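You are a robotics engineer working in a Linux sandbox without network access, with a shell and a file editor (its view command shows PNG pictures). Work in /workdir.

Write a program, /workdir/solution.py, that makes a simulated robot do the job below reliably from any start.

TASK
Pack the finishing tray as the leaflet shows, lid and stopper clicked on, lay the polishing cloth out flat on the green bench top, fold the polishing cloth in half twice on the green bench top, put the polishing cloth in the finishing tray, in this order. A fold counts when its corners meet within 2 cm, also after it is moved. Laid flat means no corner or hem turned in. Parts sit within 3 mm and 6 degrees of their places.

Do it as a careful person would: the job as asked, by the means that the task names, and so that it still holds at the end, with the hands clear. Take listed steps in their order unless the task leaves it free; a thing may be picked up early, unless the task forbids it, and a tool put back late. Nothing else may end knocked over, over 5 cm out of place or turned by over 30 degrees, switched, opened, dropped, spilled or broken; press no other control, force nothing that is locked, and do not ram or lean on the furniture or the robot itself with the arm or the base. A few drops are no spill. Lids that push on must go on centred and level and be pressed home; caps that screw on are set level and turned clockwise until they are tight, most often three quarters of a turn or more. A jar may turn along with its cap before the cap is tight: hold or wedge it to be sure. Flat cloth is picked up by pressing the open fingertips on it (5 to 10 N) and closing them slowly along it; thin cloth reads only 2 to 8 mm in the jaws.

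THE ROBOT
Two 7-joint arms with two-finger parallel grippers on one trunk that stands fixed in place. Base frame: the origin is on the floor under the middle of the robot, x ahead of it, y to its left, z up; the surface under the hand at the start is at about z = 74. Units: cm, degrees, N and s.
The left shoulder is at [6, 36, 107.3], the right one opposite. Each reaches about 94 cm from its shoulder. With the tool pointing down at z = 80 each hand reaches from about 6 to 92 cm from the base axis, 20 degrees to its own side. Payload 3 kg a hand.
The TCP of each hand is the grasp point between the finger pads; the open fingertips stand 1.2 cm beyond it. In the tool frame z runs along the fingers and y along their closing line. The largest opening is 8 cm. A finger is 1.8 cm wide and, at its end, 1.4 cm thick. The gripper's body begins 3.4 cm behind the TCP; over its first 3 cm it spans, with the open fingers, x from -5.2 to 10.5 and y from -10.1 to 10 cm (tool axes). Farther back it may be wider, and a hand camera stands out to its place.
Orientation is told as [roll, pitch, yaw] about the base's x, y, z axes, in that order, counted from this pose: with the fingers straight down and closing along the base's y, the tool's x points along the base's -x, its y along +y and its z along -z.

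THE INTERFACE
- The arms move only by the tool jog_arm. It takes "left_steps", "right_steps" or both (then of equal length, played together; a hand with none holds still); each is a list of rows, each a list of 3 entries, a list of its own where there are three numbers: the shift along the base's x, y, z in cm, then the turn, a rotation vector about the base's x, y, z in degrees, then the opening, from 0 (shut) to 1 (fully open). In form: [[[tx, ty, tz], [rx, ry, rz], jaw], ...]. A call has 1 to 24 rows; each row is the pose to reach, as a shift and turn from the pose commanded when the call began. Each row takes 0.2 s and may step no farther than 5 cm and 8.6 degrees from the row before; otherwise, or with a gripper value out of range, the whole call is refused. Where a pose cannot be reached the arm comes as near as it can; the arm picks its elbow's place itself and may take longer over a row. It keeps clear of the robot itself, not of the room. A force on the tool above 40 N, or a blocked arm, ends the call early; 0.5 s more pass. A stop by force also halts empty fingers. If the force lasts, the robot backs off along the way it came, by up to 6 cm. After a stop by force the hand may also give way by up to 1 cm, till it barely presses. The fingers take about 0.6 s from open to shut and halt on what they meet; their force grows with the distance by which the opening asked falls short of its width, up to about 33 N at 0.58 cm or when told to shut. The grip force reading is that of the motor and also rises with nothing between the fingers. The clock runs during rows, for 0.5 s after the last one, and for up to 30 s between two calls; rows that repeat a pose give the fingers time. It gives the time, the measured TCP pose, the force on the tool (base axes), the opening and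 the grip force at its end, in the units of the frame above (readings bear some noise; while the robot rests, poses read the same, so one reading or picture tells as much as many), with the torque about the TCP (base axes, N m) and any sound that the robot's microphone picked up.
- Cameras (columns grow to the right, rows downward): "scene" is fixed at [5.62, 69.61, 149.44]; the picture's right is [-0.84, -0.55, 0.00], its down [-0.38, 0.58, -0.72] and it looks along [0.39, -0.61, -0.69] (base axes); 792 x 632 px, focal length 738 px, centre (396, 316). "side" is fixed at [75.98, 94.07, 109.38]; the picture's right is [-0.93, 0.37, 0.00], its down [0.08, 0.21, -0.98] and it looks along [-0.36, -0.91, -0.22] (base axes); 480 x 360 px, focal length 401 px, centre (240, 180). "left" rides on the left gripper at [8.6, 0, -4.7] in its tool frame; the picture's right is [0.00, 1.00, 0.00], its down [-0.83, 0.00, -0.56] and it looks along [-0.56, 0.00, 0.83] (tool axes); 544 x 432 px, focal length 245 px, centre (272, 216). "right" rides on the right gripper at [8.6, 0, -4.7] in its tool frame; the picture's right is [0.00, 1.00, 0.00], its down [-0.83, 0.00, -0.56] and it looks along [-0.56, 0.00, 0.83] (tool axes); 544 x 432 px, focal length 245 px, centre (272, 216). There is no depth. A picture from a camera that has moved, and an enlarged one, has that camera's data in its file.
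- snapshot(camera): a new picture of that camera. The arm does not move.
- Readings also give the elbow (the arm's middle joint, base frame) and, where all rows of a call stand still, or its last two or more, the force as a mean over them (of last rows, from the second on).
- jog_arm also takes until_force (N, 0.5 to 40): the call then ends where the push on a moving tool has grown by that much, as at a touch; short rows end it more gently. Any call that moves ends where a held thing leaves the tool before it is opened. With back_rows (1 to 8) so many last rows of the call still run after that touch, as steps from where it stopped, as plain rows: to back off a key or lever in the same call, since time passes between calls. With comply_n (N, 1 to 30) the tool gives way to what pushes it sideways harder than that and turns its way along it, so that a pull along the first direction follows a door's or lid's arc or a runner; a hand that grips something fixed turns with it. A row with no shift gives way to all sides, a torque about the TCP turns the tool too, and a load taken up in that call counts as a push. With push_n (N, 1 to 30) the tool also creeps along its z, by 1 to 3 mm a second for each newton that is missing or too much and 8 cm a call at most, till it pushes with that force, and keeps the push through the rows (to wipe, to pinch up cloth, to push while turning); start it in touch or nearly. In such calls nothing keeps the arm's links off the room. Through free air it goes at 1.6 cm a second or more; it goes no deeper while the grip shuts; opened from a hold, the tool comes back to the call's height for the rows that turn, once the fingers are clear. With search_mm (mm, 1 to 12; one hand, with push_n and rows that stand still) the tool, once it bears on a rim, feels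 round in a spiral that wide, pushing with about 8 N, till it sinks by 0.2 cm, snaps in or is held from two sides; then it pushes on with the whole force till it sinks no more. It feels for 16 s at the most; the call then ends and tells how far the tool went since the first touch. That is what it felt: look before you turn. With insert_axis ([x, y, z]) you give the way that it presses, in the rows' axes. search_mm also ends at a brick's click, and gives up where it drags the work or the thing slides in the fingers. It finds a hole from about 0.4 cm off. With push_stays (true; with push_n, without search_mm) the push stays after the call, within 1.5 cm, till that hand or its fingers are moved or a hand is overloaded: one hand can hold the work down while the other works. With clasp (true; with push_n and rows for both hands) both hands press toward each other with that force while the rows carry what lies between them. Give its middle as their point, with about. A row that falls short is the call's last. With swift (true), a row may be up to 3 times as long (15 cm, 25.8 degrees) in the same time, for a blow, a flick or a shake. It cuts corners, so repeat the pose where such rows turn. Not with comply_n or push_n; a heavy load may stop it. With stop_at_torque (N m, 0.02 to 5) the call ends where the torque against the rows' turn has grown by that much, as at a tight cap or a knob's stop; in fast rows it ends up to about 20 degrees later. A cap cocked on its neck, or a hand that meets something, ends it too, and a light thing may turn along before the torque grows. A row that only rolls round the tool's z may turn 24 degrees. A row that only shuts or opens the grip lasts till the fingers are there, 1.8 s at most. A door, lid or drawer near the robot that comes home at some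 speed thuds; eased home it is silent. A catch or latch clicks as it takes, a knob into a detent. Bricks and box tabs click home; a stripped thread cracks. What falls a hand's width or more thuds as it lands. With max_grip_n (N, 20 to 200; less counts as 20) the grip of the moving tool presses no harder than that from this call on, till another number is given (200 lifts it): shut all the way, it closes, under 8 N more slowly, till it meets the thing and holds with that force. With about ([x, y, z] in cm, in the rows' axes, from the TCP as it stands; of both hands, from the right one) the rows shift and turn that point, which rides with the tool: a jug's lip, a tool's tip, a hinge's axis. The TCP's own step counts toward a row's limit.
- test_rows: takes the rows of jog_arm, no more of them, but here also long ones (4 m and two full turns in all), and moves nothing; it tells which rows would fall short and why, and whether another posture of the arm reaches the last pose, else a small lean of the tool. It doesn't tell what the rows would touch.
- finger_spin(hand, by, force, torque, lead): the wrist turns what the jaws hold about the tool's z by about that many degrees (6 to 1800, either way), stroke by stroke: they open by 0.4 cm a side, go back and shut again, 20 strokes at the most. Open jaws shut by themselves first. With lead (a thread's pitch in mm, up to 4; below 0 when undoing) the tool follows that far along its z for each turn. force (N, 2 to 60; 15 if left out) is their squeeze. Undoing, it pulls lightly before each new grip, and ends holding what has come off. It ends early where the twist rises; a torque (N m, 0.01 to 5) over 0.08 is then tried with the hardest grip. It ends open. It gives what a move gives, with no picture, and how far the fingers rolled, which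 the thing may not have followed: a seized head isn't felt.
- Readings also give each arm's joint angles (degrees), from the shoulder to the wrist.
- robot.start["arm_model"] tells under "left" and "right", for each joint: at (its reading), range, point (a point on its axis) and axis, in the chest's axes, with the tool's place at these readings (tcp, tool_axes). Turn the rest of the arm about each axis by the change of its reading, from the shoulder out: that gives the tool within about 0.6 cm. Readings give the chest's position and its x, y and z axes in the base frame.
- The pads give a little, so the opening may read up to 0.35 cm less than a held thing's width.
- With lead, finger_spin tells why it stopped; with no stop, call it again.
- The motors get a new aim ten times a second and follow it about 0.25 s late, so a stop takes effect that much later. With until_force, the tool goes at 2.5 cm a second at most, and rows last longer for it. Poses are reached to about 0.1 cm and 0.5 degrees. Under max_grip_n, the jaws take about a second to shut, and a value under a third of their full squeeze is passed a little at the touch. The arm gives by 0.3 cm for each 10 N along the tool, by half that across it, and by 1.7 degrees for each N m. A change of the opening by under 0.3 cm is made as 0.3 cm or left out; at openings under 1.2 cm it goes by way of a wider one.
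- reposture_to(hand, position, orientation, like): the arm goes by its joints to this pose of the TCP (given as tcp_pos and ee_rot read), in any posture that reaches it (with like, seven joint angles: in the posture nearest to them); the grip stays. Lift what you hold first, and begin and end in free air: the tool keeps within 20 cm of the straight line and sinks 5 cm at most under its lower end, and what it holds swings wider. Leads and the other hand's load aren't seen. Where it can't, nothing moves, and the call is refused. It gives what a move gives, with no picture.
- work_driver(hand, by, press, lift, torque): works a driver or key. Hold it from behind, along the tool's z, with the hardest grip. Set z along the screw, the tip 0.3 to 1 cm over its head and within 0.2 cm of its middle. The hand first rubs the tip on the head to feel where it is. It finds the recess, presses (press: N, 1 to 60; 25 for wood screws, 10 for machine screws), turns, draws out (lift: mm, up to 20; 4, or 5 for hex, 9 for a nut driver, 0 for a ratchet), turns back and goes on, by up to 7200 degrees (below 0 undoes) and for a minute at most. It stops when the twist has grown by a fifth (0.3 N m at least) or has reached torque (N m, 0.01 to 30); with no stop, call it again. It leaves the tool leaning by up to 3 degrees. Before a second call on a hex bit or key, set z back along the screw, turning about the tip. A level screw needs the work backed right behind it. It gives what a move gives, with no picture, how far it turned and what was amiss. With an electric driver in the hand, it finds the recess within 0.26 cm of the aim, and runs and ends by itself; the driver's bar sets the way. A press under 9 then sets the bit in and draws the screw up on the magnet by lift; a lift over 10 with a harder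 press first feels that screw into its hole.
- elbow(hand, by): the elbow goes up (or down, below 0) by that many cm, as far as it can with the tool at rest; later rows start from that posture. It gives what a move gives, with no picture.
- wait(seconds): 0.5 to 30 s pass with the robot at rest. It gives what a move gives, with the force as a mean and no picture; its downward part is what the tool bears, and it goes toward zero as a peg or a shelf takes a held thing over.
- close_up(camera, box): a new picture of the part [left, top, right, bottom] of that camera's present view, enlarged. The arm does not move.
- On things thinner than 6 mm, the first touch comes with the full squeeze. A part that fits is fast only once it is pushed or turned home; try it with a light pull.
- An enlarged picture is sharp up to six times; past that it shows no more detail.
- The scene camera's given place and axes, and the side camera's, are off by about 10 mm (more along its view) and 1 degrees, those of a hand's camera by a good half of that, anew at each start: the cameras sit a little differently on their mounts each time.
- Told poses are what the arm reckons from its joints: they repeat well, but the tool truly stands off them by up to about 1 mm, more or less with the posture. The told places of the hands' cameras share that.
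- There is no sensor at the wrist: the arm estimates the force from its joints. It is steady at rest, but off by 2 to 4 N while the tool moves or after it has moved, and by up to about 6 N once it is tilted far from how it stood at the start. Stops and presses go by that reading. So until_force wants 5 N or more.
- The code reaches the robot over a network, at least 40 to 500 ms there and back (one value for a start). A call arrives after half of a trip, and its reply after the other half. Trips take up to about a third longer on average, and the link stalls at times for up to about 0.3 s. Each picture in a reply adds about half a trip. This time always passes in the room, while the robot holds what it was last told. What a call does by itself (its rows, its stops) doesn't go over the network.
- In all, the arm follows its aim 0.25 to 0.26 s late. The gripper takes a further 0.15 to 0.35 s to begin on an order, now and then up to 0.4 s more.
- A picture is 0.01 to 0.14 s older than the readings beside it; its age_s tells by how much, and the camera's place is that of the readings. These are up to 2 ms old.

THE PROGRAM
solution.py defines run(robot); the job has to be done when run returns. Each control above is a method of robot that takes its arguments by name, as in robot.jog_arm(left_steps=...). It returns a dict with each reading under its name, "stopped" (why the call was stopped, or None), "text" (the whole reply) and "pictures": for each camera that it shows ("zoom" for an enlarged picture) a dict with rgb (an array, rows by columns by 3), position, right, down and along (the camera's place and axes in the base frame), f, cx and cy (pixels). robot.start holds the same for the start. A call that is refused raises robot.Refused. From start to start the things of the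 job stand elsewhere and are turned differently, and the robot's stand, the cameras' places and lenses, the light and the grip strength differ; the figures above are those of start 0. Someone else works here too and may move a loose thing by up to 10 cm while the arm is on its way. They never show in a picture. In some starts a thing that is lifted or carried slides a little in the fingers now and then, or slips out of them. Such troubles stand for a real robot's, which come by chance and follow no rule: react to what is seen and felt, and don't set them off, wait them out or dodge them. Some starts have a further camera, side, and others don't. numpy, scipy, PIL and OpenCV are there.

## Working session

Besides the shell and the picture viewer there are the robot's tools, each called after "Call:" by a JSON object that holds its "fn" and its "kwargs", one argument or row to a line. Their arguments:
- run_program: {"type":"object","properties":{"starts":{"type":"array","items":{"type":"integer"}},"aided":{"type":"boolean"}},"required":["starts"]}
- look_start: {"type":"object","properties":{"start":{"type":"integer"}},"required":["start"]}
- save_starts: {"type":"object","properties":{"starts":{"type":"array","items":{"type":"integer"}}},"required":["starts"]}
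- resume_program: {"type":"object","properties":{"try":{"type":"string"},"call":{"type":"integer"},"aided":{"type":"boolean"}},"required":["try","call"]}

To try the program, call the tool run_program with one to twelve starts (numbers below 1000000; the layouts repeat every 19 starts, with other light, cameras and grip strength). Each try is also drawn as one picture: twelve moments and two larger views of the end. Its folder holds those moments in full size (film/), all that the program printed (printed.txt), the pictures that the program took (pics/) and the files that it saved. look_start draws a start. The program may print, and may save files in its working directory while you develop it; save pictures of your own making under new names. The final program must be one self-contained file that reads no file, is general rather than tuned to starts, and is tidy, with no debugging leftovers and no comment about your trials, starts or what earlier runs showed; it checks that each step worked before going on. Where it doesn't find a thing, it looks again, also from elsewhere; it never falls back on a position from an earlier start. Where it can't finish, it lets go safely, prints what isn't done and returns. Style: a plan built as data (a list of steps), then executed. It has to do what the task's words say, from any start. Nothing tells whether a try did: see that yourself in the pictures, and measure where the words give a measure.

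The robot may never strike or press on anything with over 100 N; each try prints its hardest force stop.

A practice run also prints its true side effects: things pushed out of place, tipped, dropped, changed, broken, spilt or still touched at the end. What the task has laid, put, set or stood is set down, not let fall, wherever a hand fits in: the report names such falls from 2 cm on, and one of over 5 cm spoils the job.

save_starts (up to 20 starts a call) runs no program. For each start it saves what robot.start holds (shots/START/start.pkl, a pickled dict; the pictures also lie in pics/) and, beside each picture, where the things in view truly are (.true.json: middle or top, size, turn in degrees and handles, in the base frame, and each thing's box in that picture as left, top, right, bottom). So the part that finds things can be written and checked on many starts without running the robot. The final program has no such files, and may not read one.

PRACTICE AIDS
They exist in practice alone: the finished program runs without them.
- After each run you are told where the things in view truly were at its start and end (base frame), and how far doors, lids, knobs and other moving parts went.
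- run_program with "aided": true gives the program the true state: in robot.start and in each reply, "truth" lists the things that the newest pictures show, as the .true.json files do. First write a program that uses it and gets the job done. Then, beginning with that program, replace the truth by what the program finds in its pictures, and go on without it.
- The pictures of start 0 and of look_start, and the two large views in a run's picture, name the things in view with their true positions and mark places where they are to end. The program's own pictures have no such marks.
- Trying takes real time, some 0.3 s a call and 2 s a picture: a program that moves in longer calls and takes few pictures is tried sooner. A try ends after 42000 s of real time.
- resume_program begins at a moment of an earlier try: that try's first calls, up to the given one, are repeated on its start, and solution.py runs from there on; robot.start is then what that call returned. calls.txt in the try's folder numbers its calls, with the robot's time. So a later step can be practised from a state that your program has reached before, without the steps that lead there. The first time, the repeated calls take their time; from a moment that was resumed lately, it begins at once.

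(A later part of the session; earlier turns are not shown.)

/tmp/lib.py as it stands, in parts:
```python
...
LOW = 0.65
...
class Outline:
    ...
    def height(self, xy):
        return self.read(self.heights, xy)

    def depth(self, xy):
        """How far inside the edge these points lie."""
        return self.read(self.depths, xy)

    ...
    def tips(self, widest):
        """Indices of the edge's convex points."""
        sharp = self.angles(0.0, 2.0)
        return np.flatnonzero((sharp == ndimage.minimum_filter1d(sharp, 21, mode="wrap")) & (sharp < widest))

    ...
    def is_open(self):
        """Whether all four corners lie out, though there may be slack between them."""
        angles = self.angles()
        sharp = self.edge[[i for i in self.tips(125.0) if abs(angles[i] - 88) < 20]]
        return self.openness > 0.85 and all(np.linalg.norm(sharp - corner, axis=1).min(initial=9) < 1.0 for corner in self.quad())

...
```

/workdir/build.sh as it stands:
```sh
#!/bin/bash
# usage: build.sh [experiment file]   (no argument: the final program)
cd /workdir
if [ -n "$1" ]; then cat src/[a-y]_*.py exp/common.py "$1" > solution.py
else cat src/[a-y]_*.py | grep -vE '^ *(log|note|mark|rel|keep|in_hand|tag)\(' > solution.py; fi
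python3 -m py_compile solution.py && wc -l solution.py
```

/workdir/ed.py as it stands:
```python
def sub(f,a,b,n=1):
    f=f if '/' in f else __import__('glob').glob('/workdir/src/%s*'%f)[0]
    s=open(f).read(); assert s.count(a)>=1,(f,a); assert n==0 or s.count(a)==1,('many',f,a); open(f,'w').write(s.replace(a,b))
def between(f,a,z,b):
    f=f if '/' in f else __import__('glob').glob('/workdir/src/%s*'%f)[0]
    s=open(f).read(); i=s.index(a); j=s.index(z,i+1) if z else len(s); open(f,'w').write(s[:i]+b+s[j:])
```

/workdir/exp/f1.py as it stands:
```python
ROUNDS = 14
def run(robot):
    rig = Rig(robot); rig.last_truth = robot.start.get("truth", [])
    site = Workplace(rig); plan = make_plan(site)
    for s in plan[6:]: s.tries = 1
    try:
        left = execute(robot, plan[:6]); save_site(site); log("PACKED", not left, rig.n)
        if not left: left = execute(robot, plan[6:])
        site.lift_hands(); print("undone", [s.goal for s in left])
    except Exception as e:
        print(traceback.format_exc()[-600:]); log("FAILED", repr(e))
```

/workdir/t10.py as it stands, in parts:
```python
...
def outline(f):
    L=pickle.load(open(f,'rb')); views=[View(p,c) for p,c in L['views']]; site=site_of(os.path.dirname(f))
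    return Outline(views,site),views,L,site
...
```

View /workdir/v/a.png

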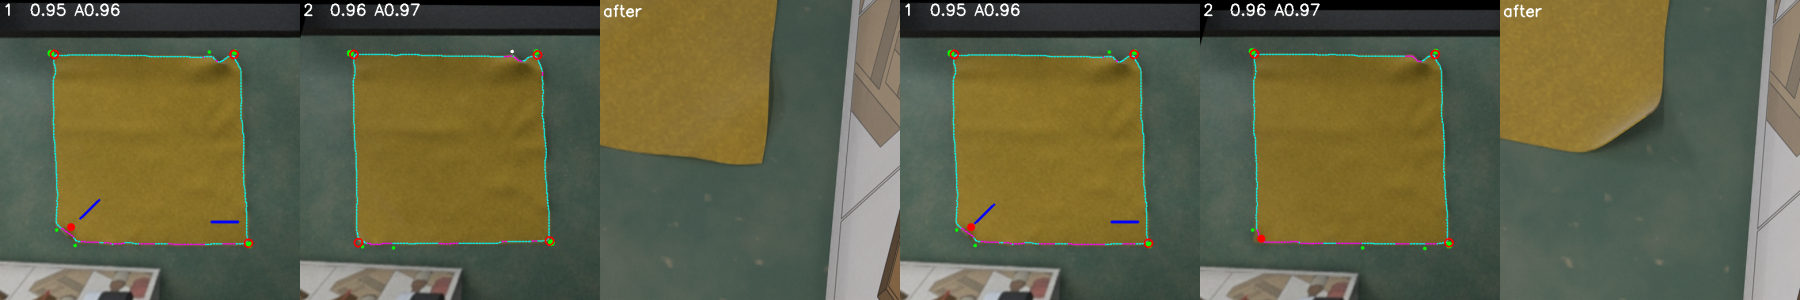

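```bash
cd /workdir && cat t10.py && python3 - <<'EOF'
from ed import *
between('g_','    def is_open(self','    def is_flat','''    def lying_out(self):
        """For each point of the quad, whether it is one of the cloth's corners and rests on the bench."""
        angles, quad = self.angles(0.5, 2.5), self.quad()
        sharp = self.edge[[i for i in self.tips(125.0) if 55 < angles[i] < 108]]
        low = self.height(quad + 0.02 * (self.centre - quad)) < LOW + 0.1
        return low & [np.linalg.norm(sharp - corner, axis=1).min(initial=9) < 1.0 for corner in quad]

    def frame(self):
        """The corners of the smallest rectangle round the cloth, in the order of the quad."""
        box = cv2.boxPoints(cv2.minAreaRect(self.edge.astype(np.float32))).astype(float)
        return box[np.linalg.norm(self.quad()[:, None] - box, axis=-1).argmin(1)]

''')
EOF
cat > t14.py <<'EOF'
from t10 import *
for f in sys.argv[1:]:
    o,views,L,site=outline(f)
    if o.openness<0.8: continue
    q=o.quad(); C=np.array(L['truth']['own_corners']); fr=o.frame(); ang=o.angles(0.5,2.5); lo=o.lying_out()
    s=''
    for k in range(4):
        c=C[np.argmin(np.linalg.norm(C[:,:2]-q[k],axis=1))]; i=np.argmin(np.linalg.norm(o.edge-q[k],axis=1))
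        s+=' | %s d%.1f z%.1f a%3.0f h%4.1f g%.1f'%('OK' if lo[k] else '--',np.linalg.norm(c[:2]-q[k]),c[2]-74,ang[i],o.height((q+0.02*(o.centre-q)))[k],-o.depth(fr)[k])
    print(f[5:8],f[14:16],f[-6:-4],'%.2f'%o.openness,s)
EOF
./build.sh exp/f1.py; python3 t14.py runs/075_start{0,7,14}/look_*.pkl runs/08[5789]*/look_0[23].pkl runs/09[023]*/look_0[23].pkl
```

```text
from dev import *
import time
src=open('exp/common.py').read(); exec(src[src.index('def picture'):src.index('def draw(')])
def site_of(run):
    S=pickle.load(open(f'{run}/site.pkl','rb')); site=Workplace(None); site.bench,site.leaflet,site.tray=S['bench'],S['leaflet'],Place(*S['tray']); return site
def outline(f):
    L=pickle.load(open(f,'rb')); views=[View(p,c) for p,c in L['views']]; site=site_of(os.path.dirname(f))
    return Outline(views,site),views,L,site
if __name__=='__main__':
    ims=[]
    for f in sys.argv[1:]:
        t0=time.time(); o,views,L,site=outline(f); t1=time.time()
        ims.append(cv2.resize(picture(views[0],o,L['truth'],f[-6:-4]),(400,400),interpolation=cv2.INTER_AREA))
    print(t1-t0,time.time()-t1)
    save('a',tile(ims,5))
2234 solution.py
075 0/ 04 0.86  | OK d0.5 z0.1 a 89 h 0.1 g0.8 | OK d0.3 z0.1 a 98 h 0.2 g1.6 | OK d0.6 z0.1 a 91 h 0.0 g0.3 | OK d0.4 z0.4 a 97 h 0.6 g0.8
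075 0/ 05 0.87  | OK d1.7 z-4.7 a 92 h 0.3 g2.4 | OK d0.3 z0.1 a100 h 0.3 g1.2 | OK d0.7 z0.1 a 96 h 0.1 g0.9 | OK d1.0 z-2.3 a 80 h 0.4 g0.2
075 0/ 06 0.99  | OK d0.4 z0.2 a 93 h 0.3 g0.7 | OK d0.4 z0.1 a 94 h 0.3 g0.6 | OK d0.8 z0.1 a 91 h 0.2 g0.3 | OK d0.5 z0.1 a 90 h 0.1 g0.4
075 7/ 05 0.96  | OK d0.2 z0.1 a 86 h 0.2 g0.2 | -- d2.1 z1.9 a129 h 0.3 g3.1 | OK d0.4 z0.1 a 91 h 0.1 g0.4 | OK d0.4 z0.2 a 88 h 0.1 g2.2
075 7/ 06 0.95  | OK d0.3 z0.1 a 82 h 0.2 g0.3 | -- d2.1 z1.9 a127 h 0.2 g3.4 | OK d0.5 z0.1 a105 h 0.2 g0.6 | OK d0.4 z0.2 a 91 h 0.2 g1.0
075 7/ 07 0.89  | OK d2.2 z0.0 a 91 h 0.6 g3.5 | OK d0.4 z0.1 a 93 h 0.1 g0.3 | -- d1.1 z2.0 a155 h 1.3 g2.9 | OK d0.4 z0.1 a 95 h 0.0 g1.1
075 7/ 08 0.97  | OK d0.2 z0.1 a 85 h 0.5 g0.5 | OK d0.3 z1.2 a105 h 0.3 g1.0 | OK d0.5 z0.1 a 95 h 0.3 g0.6 | -- d1.7 z2.1 a120 h 0.1 g3.3
075 7/ 09 0.95  | OK d0.2 z0.1 a 90 h 0.4 g0.5 | OK d0.4 z1.3 a 97 h 0.3 g1.3 | OK d0.5 z0.1 a 88 h 0.1 g0.7 | -- d1.6 z2.1 a125 h 0.2 g3.0
075 7/ 10 0.91  | OK d0.3 z0.1 a 91 h 0.3 g0.7 | -- d2.4 z0.0 a123 h 1.6 g6.2 | OK d0.5 z0.1 a110 h 0.3 g1.1 | -- d1.7 z2.1 a122 h 0.4 g2.6
075 7/ 11 0.87  | -- d1.1 z1.2 a126 h 0.2 g1.5 | OK d0.3 z0.9 a 90 h 0.7 g0.5 | -- d0.8 z0.1 a 87 h 1.7 g6.0 | OK d0.3 z0.1 a 86 h 0.2 g0.8
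075 7/ 12 0.93  | OK d0.3 z0.1 a 90 h 0.2 g1.2 | -- d1.3 z2.1 a113 h 0.3 g2.1 | OK d0.4 z0.1 a 87 h 0.4 g0.9 | -- d0.7 z1.2 a119 h 0.4 g1.6
075 7/ 13 0.87  | OK d2.2 z0.1 a 96 h 0.6 g3.6 | OK d0.2 z0.1 a 95 h 0.1 g0.7 | -- d0.6 z2.1 a130 h 1.4 g1.8 | OK d0.4 z0.1 a 75 h 0.2 g1.8
075 7/ 14 0.91  | -- d0.7 z1.3 a126 h 0.3 g1.4 | OK d0.4 z0.1 a 77 h 0.3 g0.9 | -- d1.2 z2.1 a126 h 1.1 g2.7 | OK d0.7 z0.1 a 93 h 0.1 g0.8
075 7/ 15 0.87  | OK d0.2 z0.1 a 93 h 0.2 g0.3 | -- d0.3 z1.2 a110 h 0.5 g1.2 | OK d3.0 z0.1 a 86 h 0.2 g0.6 | -- d2.0 z2.0 a127 h 0.5 g3.3
075 14 05 0.94  | OK d0.3 z0.1 a 99 h 0.1 g0.8 | OK d0.5 z0.1 a 78 h 0.2 g0.9 | -- d1.1 z2.0 a 93 h 1.2 g2.8 | OK d0.3 z0.5 a 86 h 0.3 g0.5
075 14 06 0.96  | OK d0.4 z0.1 a101 h 0.1 g0.9 | OK d0.5 z0.1 a 84 h 0.1 g0.5 | -- d0.6 z1.2 a 89 h 0.8 g1.9 | OK d0.3 z0.6 a 87 h 0.3 g0.5
075 14 07 0.97  | OK d0.3 z0.1 a100 h 0.1 g0.8 | OK d0.5 z0.1 a 86 h 0.1 g0.6 | OK d0.2 z0.5 a 80 h 0.4 g1.7 | OK d0.3 z0.6 a 88 h 0.3 g0.4
075 14 08 0.90  | OK d0.5 z0.1 a102 h 0.1 g1.7 | OK d0.3 z0.2 a 84 h 0.3 g0.1 | -- d0.1 z1.1 a 96 h 0.8 g0.9 | -- d0.6 z1.0 a 62 h 0.8 g1.4
075 14 09 0.93  | OK d0.5 z0.1 a 96 h 0.1 g1.3 | OK d0.5 z0.1 a 95 h 0.1 g0.6 | -- d0.6 z1.3 a105 h 0.9 g1.0 | OK d0.4 z0.6 a 66 h 0.3 g0.3
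075 14 10 0.92  | OK d0.2 z0.5 a 91 h 0.3 g0.5 | OK d0.4 z0.1 a 86 h 0.2 g1.8 | -- d2.5 z0.1 a123 h 0.5 g2.4 | -- d0.4 z1.1 a105 h 0.9 g1.0
075 14 11 0.92  | OK d0.3 z0.5 a 86 h 0.4 g0.5 | -- d3.1 z0.1 a108 h 0.8 g3.7 | OK d0.5 z0.1 a 80 h 0.1 g0.3 | OK d0.4 z0.8 a 93 h 0.6 g1.1
075 14 12 0.95  | OK d0.2 z0.5 a 88 h 0.4 g0.1 | -- d3.0 z0.1 a111 h 0.9 g3.7 | OK d0.5 z0.1 a 79 h 0.2 g0.3 | OK d0.4 z0.8 a 87 h 0.6 g0.3
075 14 13 0.94  | OK d0.2 z0.4 a 91 h 0.4 g0.2 | OK d3.0 z0.1 a104 h 0.6 g3.5 | OK d0.5 z0.1 a 83 h 0.1 g0.2 | OK d0.5 z0.8 a 89 h 0.6 g0.7
075 14 14 0.90  | OK d0.3 z0.3 a 92 h 0.5 g0.5 | OK d3.0 z0.1 a104 h 0.4 g1.1 | OK d2.9 z0.1 a 97 h 0.3 g0.8 | OK d0.3 z0.7 a 95 h 0.5 g1.3
075 14 15 0.91  | OK d0.3 z0.1 a 87 h 0.2 g0.3 | OK d3.1 z0.1 a 99 h 0.5 g1.0 | OK d3.0 z0.1 a 93 h 0.3 g0.5 | OK d0.2 z0.4 a 89 h 0.3 g0.5
085 7/ 02 0.96  | OK d0.2 z0.1 a 86 h 0.2 g0.2 | -- d0.3 z1.8 a115 h 1.4 g1.7 | OK d0.5 z0.1 a 93 h 0.1 g0.4 | OK d0.4 z0.2 a 90 h 0.2 g2.1
087 3/ 02 0.85  | OK d0.4 z0.1 a 86 h 0.1 g3.3 | OK d0.5 z0.1 a 90 h 0.2 g1.2 | OK d0.4 z0.1 a 81 h 0.3 g0.5 | OK d0.5 z0.1 a 95 h 0.1 g1.1
088 3/ 02 0.89  | OK d0.4 z0.1 a100 h 0.1 g4.1 | OK d0.4 z0.1 a 97 h 0.1 g1.1 | OK d0.4 z0.1 a 86 h 0.1 g0.4 | OK d0.4 z0.1 a 91 h 0.0 g1.2
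088 3/ 03 0.97  | OK d2.0 z-2.3 a105 h 0.2 g3.1 | OK d0.4 z0.1 a 97 h 0.2 g1.2 | OK d0.4 z0.1 a 85 h 0.3 g0.4 | OK d0.5 z0.1 a 91 h 0.1 g0.3
089 3/ 02 0.88  | OK d0.4 z0.1 a 80 h 0.2 g2.4 | OK d0.4 z0.1 a101 h 0.1 g1.1 | OK d0.4 z0.1 a 81 h 0.3 g0.4 | OK d0.5 z0.1 a 94 h 0.1 g1.0
089 3/ 03 0.94  | OK d0.3 z0.0 a 98 h 0.0 g1.1 | OK d0.4 z0.1 a 96 h 0.2 g1.9 | OK d0.4 z0.1 a 86 h 0.2 g0.5 | OK d0.5 z0.1 a 92 h 0.1 g0.5
090 3/ 02 0.93  | OK d0.5 z0.1 a 88 h 0.1 g1.4 | OK d0.4 z0.1 a102 h 0.2 g0.8 | -- d1.5 z0.1 a 96 h 1.2 g2.0 | OK d0.4 z0.0 a 99 h 0.1 g1.4
090 3/ 03 0.95  | OK d0.5 z-0.1 a 82 h 0.0 g0.1 | OK d0.5 z0.1 a 99 h 0.1 g1.3 | OK d0.3 z0.1 a 87 h 0.2 g0.4 | OK d1.9 z-2.9 a 93 h 0.2 g2.8
092 7/ 02 0.97  | OK d0.3 z0.1 a 85 h 0.2 g0.3 | -- d0.5 z0.1 a119 h 0.2 g1.1 | OK d0.4 z0.1 a 94 h 0.1 g0.5 | OK d0.4 z0.1 a 88 h 0.1 g1.9
093 7/ 02 0.97  | OK d0.3 z0.1 a 86 h 0.2 g0.2 | -- d0.3 z1.7 a111 h 1.4 g1.4 | OK d0.5 z0.1 a 95 h 0.2 g0.4 | OK d0.3 z0.2 a 89 h 0.2 g2.1
```

```bash
cd /workdir && wc -l src/* && cat src/h_cloth*
```

```text
    75 src/a_head.py
   201 src/b_rig.py
   101 src/c_see.py
   320 src/d_parts.py
   249 src/e_bench.py
   385 src/f_pack.py
   198 src/g_sheet.py
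   340 src/h_cloth.py
   168 src/i_fold.py
    59 src/j_plan.py
  2096 total


# ---------------------------------------------------------------- handling the cloth

PINCH_OPENING = 4.2
PINCH_FORCE = 6.0
FINGER_STEP = 0.34
LEAST_FORCE = 3.2
HANG_Z = 117.0
NEAREST_X = 16.0
LEAN_BACK = 30.0
ROUNDS = 30


@dataclass
class Pinch:
    """A pose for the open fingertips on the cloth, and how far inside the hem that is."""
    cost: float
    position: np.ndarray
    axes: np.ndarray
    opening: float = PINCH_OPENING
    inside: float = 0.0
    drift: np.ndarray = 0.0


@dataclass
class Lift:
    """Pinches for both hands on one hem; once that is swung square, the hands lay it away (1) or toward (-1) the robot."""
    cost: float
    pinches: dict
    spin: float
    way: int


def fingertips_at(xy, axes):
    """The TCP's position when the fingertips rest on the cloth at this point."""
    return at(xy - TIP * axes[:2, 2], BENCH_Z + 0.1 + tip_height(axes))


def finger_drop(axes, opening):
    """How far the TCP stands above the lower of the opened fingers."""
    return tip_height(axes) + (opening / 2 + 1.4) * abs(axes[2, 1])


class ClothHands:
    """Looking at the cloth, pinching it up and laying it down."""

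    def __init__(self, site):
        self.site, self.rig = site, site.rig
        self.where = self.outline = None
        self.tare, self.missed = {}, []

    @property
    def front(self):
        return self.site.bench[0][0]

    @property
    def back(self):
        return self.site.leaflet[:, 0].min()

    @property
    def middle(self):
        return np.array([(self.front + self.back) / 2, max(0.0, self.site.tray.foot[1] + 38)])

    def look(self):
        """Measure the cloth from four pictures."""
        site = self.site
        if self.where is None:
            self.where = site.heap[:, :2].mean(0) if len(site.heap) else self.middle
            site.heap = np.zeros((0, 3))
        x, y = min(self.where[0], 56.0), float(np.clip(self.where[1], -8, 14))
        views = [view for back, z, pitch in ((0, 119, 21), (18, 117, -2)) for view in site.views_from(
            {h: eye_pose([max(x - back, 22), y + 18 * SIDE[h], z], 0, pitch) for h in HANDS})]
        self.outline = Outline(views, site)
        self.where = self.outline.centre
        note(self.rig, views, self.outline)
        return self.outline

    def poses_at(self, hand, xy, yaws, opening):
        """The ways in which the hand can set its fingertips down here with one of these yaws."""
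        obstacles, found = self.site.obstacles(), []
        obstacles = obstacles[np.linalg.norm(obstacles[:, :2] - xy, axis=1) < 35]
        for yaw in yaws:
            for pitch in (0, 15, -15, 30):
                axes = tool(yaw, pitch)
                position = fingertips_at(xy, axes)
                cramped = max(0.0, 34.0 - stretch(hand, position, axes))
                if (cramped < 7.0 and reachable(hand, position, axes)
                        and (not len(obstacles) or clearance(obstacles, position, axes, opening) > 0.8)):
                    cost = abs(pitch) / 30 + abs(twist(hand, position, axes) + 10) / 150 + cramped / 3
                    found.append(Pinch(cost, position, axes, opening))
        return found

    def pinches(self, hand, anchor, inward, margin=0.1):
        """Pinches near this anchor that have both fingertips that far inside the cloth, best first."""
        outline, target, found = self.outline, anchor.point, []
        offsets = Grid((-8, -8), (8, 8), 0.2).points(0)[..., :2].reshape(-1, 2)
        offsets = offsets[outline.depth(target + offsets @ [inward, across(inward)]) > 0.8 + margin]
        centres = target + offsets @ [inward, across(inward)]
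        again = any(np.linalg.norm(target - xy) < 7 for xy in self.missed)
        opening, overlap = PINCH_OPENING + 0.8 * again, 0.4 if anchor.corner > 0.7 and not again and margin < 1 else 1.5
        spans = np.array([[x, side * y] for side in (1, -1) for x in (-0.9, 0.9) for y in (0.8, opening / 2, opening / 2 + overlap)])
        shunned = sum(2.0 * (np.linalg.norm(centres - xy, axis=1) < 1.5) for xy in self.missed)
        for yaw in bearing(inward) + np.arange(-67.5, 91, 22.5):
            prints = centres[:, None] + spans @ [heading(yaw), heading(yaw + 90)]
            cost = (np.abs(offsets) @ [0.6, 0.35] + 1.2 * np.maximum(outline.height(prints).max(1) - LOW, 0)
                    + shunned + 100 * ((outline.depth(prints) < margin) | ~self.site.open_bench(prints)).any(1))
            if cost.min(initial=100) < 100:
                best = int(np.argmin(cost))
                inside = offsets[best, 0] + opening / 2 * abs(heading(yaw + 90) @ inward)
                found += [Pinch(pose.cost + cost[best], pose.position, pose.axes, opening, inside)
                          for pose in self.poses_at(hand, centres[best], (yaw, yaw + 180), opening)]
        return sorted(found, key=lambda pinch: pinch.cost)

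    def lean(self, hand, position, axes, line=LEFTWARD, wish=0.0):
        """The angle nearest to the wish at which the tool can lean about this line, for the arm's reach and the leaflet's sake."""
        backdrop = self.site.backdrop()
        return next((a for a in sorted(np.arange(-45, 46, 7.5), key=lambda a: abs(a - wish - 0.1))
                     if NEAREST + 1.0 < stretch(hand, position, turn(line, a) @ axes) < FARTHEST
                     and clearance(backdrop, position, turn(line, a) @ axes, PINCH_OPENING) > 0.8), wish)

    def lay_end(self, way, length):
        """The x at which the hands come down when this length of cloth hangs from them."""
        return self.middle[0] + way * (length - CLOTH_SIDE / 2 - 1.8)

    def lifts(self, first, second, top_only):
        """The best way to lift the cloth by two anchors for each way of sharing them between the hands.

        Fingertips that keep off the edge take the top layer only, which opens a doubled cloth.
        """
        outline, span = self.outline, np.linalg.norm(second.point - first.point)
        if (outline.centre - first.point) @ across(second.point - first.point) < 0:
            first, second = second, first
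        inward, promise = across(unit(second.point - first.point)), outline.promise(first, second)
        for way, ends in ((-1, (first, second)), (1, (second, first))):
            spin = wrap(90 - bearing(ends[0].point - ends[1].point))
            if abs(spin) > 115:
                continue
            options = {h: [] for h in HANDS}
            for h, end in zip(HANDS, ends):
                for pinch in self.pinches(h, end, inward, 1.5 if top_only and end.angle > 65 else 0.1):
                    yaw = yaw_of(h, pinch.axes) + spin
                    if -185 < SIDE[h] * yaw < 50 and len(options[h]) < 24:
                        pinch.cost += abs(wrap(yaw + 90, 180)) / (10 if promise > 0.8 else 60)
                        options[h].append(pinch)
            for a, b in sorted(product(*options.values()), key=lambda pair: pair[0].cost + pair[1].cost):
                if arms_apart((a.position, a.axes), (b.position, b.axes)):
                    cost = a.cost + b.cost + abs(spin) / 90 - 40 * promise - way * (outline.openness > 0.8)
                    yield Lift(cost, {"left": a, "right": b}, spin, way)
                    break

    def best_lift(self, top_only):
        outline, best = self.outline, None
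        pairs = [pair for pair in combinations(outline.anchors(), 2) if np.linalg.norm(pair[0].point - pair[1].point) > 12.5]
        for pair in sorted(pairs, key=lambda pair: -outline.promise(*pair))[:12]:
            if best is not None and 4 - 40 * outline.promise(*pair) > best.cost:
                break
            best = min(filter(None, [best, *self.lifts(*pair, top_only)]), key=lambda lift: lift.cost, default=None)
        return best

    def touch(self, pinches):
        """Set the fingertips down on the cloth; whether they got to their places."""
        rig, legs = self.rig, {}
        mark(rig, pinches)
        for h, pinch in pinches.items():
            wide, jaw = at(pinch.position[:2] + [-3, 6 * SIDE[h] * (len(pinches) - 1)], 101.0), pinch.opening / FULL_OPEN
            legs[h] = [((rig.pos(h) + wide) / 2, between(h, rig.axes(h), pinch.axes, 0.5), jaw), (wide, pinch.axes, jaw),
                       (at(pinch.position, 85.0), pinch.axes, jaw)]
        rig.follow(legs)
        rig.raise_elbows()
        rig.follow({h: [(pinch.position + UP * 1.5, pinch.axes, None)] for h, pinch in pinches.items()}, step=1.5)
        if any(np.linalg.norm(rig.pos(h) - pinch.position - UP * 1.5) > 0.7 for h, pinch in pinches.items()):
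            return False
        self.tare = {h: float(np.clip(rig.force(h)[2], -1.5, 1.5)) for h in pinches}
        for h, pinch in pinches.items():
            felt = rig.move(h, pinch.position + UP * 0.05, pinch.axes, step=0.3, until_force=6.0)["stopped"]
            if not felt and np.linalg.norm(rig.pos(h) - pinch.position) > 0.6:
                return False
        return True

    def press(self, strokes, force=PINCH_FORCE):
        """Keep the fingertips pressed down through {hand: [(shift, opening), ...]}; a tightly folded arm presses less."""
        rig = self.rig
        gentle = min(np.interp(stretch(h, rig.pos(h), rig.axes(h)), (28, 42), (LEAST_FORCE, 10.0)) + self.tare[h] for h in strokes)
        force = max(min(force, gentle), LEAST_FORCE + max(self.tare[h] for h in strokes))
        return rig.follow({h: [(rig.pos(h) + shift, None, width / FULL_OPEN) for shift, width in stroke]
                           for h, stroke in strokes.items()}, push_n=force)

    def pinch(self, pinches, force=PINCH_FORCE):
        """Press the open fingertips on the cloth and close them along it; whether every hand holds it."""
        rig = self.rig
        if self.touch(pinches):
            for _ in range(3):
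                widths = {h: rig.width(h) for h in pinches if rig.width(h) > 0.9}
                if not widths:
                    break
                shut = np.r_[[0.0] * 4, np.linspace(0, 1, int(min(widths.values()) / FINGER_STEP) + 1), 1, 1, 1]
                if not self.press({h: [(before * width * pinches[h].drift + 0.02 * (k % 2) * rig.axes(h)[:, 0], (1 - now) * width)
                                       for k, (before, now) in enumerate(zip(shut, shut[1:]))]
                                   for h, width in widths.items()}, force)["stopped"]:
                    break
                force = LEAST_FORCE
            log("pinch", *["%s stretch %.0f tare %.1f z %.2f w %.2f" % (h, stretch(h, rig.pos(h), rig.axes(h)), self.tare[h], rig.pos(h)[2] - pinches[h].position[2], rig.width(h)) for h in pinches])
            rig.follow({h: [(rig.pos(h) + UP * 2.5, None, 0.0)] for h in pinches}, step=1.5)
        missed = [pinch.position[:2] for h, pinch in pinches.items() if not self.holds(h)]
        self.missed = missed and self.missed + missed
        return not missed

    def holds(self, hand):
        return 0.08 < self.rig.width(hand) < 1.8

    def release(self, hands=HANDS, opening=PINCH_OPENING):
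        """Open the hands just over the bench, and lift them."""
        rig, jaw = self.rig, opening / FULL_OPEN
        low = {h: at(rig.pos(h), max(rig.pos(h)[2], BENCH_Z + 0.6 + finger_drop(rig.axes(h), opening))) for h in hands}
        rig.follow({h: [(low[h], None, jaw / 2), (None, None, jaw), (None, None, jaw), (None, None, jaw),
                        (low[h] + UP * 8, None, None)] for h in hands}, step=2.0)

    def trail(self):
        """Lift the cloth by a corner or tip and draw it far along the bench, so that its lowest corner trails."""
        rig, site, outline = self.rig, self.site, self.outline
        for anchor in sorted(outline.anchors(), key=lambda anchor: anchor.angle - 100 * (anchor.corner + anchor.hem)):
            options = self.pinches("left", anchor, anchor.inward)
            if options:
                break
        else:
            raise Trouble("no edge of the cloth is within reach")
        site.park("right")
        if not self.pinch({"left": options[0]}):
            return self.release(["left"])
        x = float(np.clip(self.back - 18, 39, 52))
        end = np.array([x, min(site.bench[1][1] - 6, 40.0), BENCH_Z + 2.5])
        start, axes = np.array([x, max(site.tray.foot[1] + 20, end[1] - 58), 119.0]), tool(-90, -35)
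        while stretch("left", start, axes) > FARTHEST - 2:
            start[1] += 1.0
        here = rig.pos("left")
        rig.follow({"left": [(at((here + [x, here[1], 0]) / 2, 100), None, None),
                             (np.array([x, min(here[1], 15), 121]), between("left", rig.axes("left"), tool(-90), 0.5), None),
                             (start, axes, None), (start + [0, 12, -7], None, None),
                             (end + [0, -8, 2], tool(-90), None), (end, None, None)]}, step=3.5)
        self.release(["left"])
        self.where = end[:2] - [0, 22]

    def hang(self, lift):
        """Lift the hem, swing it square and pull it taut; the distance between the hands."""
        rig = self.rig
        held = {h: rig.pos(h) for h in HANDS}
        centre, gap = (held["left"] + held["right"]) / 2, np.linalg.norm(held["left"] - held["right"])
        top = at(self.middle, HANG_Z)
        rig.follow({h: [(at((centre + top) / 2 + turn(UP, lift.spin / 2) @ (held[h] - centre), 100),
                         turn(UP, lift.spin / 2) @ rig.axes(h), None),
                        (top + [0, SIDE[h] * gap / 2, 0], turn(UP, lift.spin) @ rig.axes(h), None)] for h in HANDS}, step=2.5)
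        rig.raise_elbows()
        for _ in range(3):
            taut = rig.follow({h: [(rig.pos(h) + [0, np.clip(21 - gap / 2, 0.5, 5.5) * SIDE[h], 0], None, None)] for h in HANDS},
                              step=0.25, until_force=5.0)["stopped"]
            gap = np.linalg.norm(rig.pos("left") - rig.pos("right"))
            if taut or gap > 41 or not all(map(self.holds, HANDS)):
                break
        rel(rig, "hang gap %.1f" % gap, picture=True)
        return gap - 0.5

    def lay(self, lift, gap):
        """Lower the hanging cloth while drawing it along, so that it comes down from its lower hem on.

        On the way out, the bench's edge strokes open what is turned under. The hands lean back as they let go,
        so that the held hem falls forward.
        """
        rig, way = self.rig, lift.way
        length = CLOTH_SIDE - np.mean([pinch.inside for pinch in lift.pinches.values()])
        start, end = max(self.front - 4, NEAREST_X) if way > 0 else self.back - 1, self.lay_end(way, length)
        sags = ((0, 6), (5, 10), (12, 15), (18, 18)) if way > 0 else ((0, -1), (3, 2), (10, 7), (18, 14.5))
        profile = [(start - way, HANG_Z - BENCH_Z - TIP, 0), *[(start + way * run, length - sag, run * (run > 15)) for run, sag in sags],
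                   (end - 6 * way, 6.0, LEAN_BACK), (end - 2 * way, 2.0, LEAN_BACK), (end, 0.5, LEAN_BACK)]
        paths = {h: [] for h in HANDS}
        for h, (x, height, lean) in product(HANDS, profile):
            upright = tool(yaw_of(h, rig.axes(h))) if gap > 22 else rig.axes(h)
            position = np.array([x, self.middle[1] + SIDE[h] * gap / 2, BENCH_Z + TIP + height])
            axes = turn(LEFTWARD, self.lean(h, position, upright, wish=-way * lean * (gap > 22))) @ upright
            paths[h].append((position + UP * (finger_drop(axes, 0.3) - TIP), axes, None))
        rig.follow({h: paths[h][:1] for h in HANDS}, step=2.5)
        rig.call("wait", seconds=1.0)
        rig.follow({h: paths[h][1:] for h in HANDS}, step=2.0)
        widths = np.arange(0.6, PINCH_OPENING + 0.7, 0.5)
        strokes = [(width / 2, width) for width in widths] + [(widths[-1] / 2 + run, widths[-1]) for run in np.linspace(0, 3, 8)]
        rig.follow({h: [(at(rig.pos(h) + AHEAD * way * run, BENCH_Z + 0.5 + finger_drop(rig.axes(h), width)), None, width / FULL_OPEN)
                        for run, width in strokes] for h in HANDS})
        rig.follow({h: [(rig.pos(h) + UP * 8, None, None)] for h in HANDS}, step=1.5)
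        self.where = self.middle

    def smooth(self):
        """Press a fingertip on each corner of the slackest hem and draw them out; whether that could be done."""
        rig, quad = self.rig, self.outline.quad()
        sides = np.linalg.norm(np.roll(quad, -1, 0) - quad, axis=1)
        first = 1 if sides[1] < sides[3] + 0.5 else 3
        corners, fixed = quad[[first, (first + 1) % 4]], quad[[first - 1, (first + 2) % 4]]
        along = unit(fixed[1] - fixed[0])
        inward = across(along)
        goals = fixed.mean(0) - inward * (CLOTH_SIDE + 0.4) + np.outer([-1, 1], along) * (CLOTH_SIDE / 2 + 0.4)
        pinches, shifts = {}, {}
        for h, k in zip(HANDS, np.argsort(-corners[:, 1])):
            spot = corners[k] + 1.3 * inward + 1.5 * (1 - 2 * k) * along
            options = self.poses_at(h, spot, (bearing(inward), bearing(-inward)), 0.0)
            if not options:
                return False
            pinches[h], shifts[h] = min(options, key=lambda pinch: pinch.cost), goals[k] - corners[k]
        if not self.touch(pinches):
            return False
        shares = np.r_[[0.0] * 4, np.linspace(0, 1, 12)]
        self.press({h: [(share * at(shifts[h], 0), 0.0) for share in shares] for h in HANDS}, LEAST_FORCE)
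        rig.follow({h: [(rig.pos(h) + UP * 6, None, None)] for h in HANDS}, step=1.5)
        return True

    def spread(self):
        """Work the cloth open, each time lifting it by the two points that promise most, until it lies flat."""
        widest, stalled, smoothings = 0.0, 0, 0
        for _ in range(ROUNDS):
            outline = self.look()
            if outline.is_flat():
                return
            if outline.is_open() and smoothings < 2 and self.smooth():
                tag("smooth")
                smoothings += 1
                continue
            stalled = 0 if outline.openness > min(widest + 0.04, 0.75) else stalled + 1
            widest, smoothings = max(widest, outline.openness), 0
            liftable = stalled < 4 and outline.centre[0] < self.back - 6
            lift = self.best_lift(stalled % 2 == 1 and not self.missed) if liftable else None
            if lift is None:
                tag("trail")
                widest = 0.0
                self.trail()
            elif self.pinch(lift.pinches):
                tag(("away" if lift.way > 0 else "toward") + " %.0f" % lift.cost)
                self.lay(lift, self.hang(lift))
            else:
                tag("miss")
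                self.release()
        if not self.look().is_flat():
            raise Trouble("the cloth does not lie flat")
```

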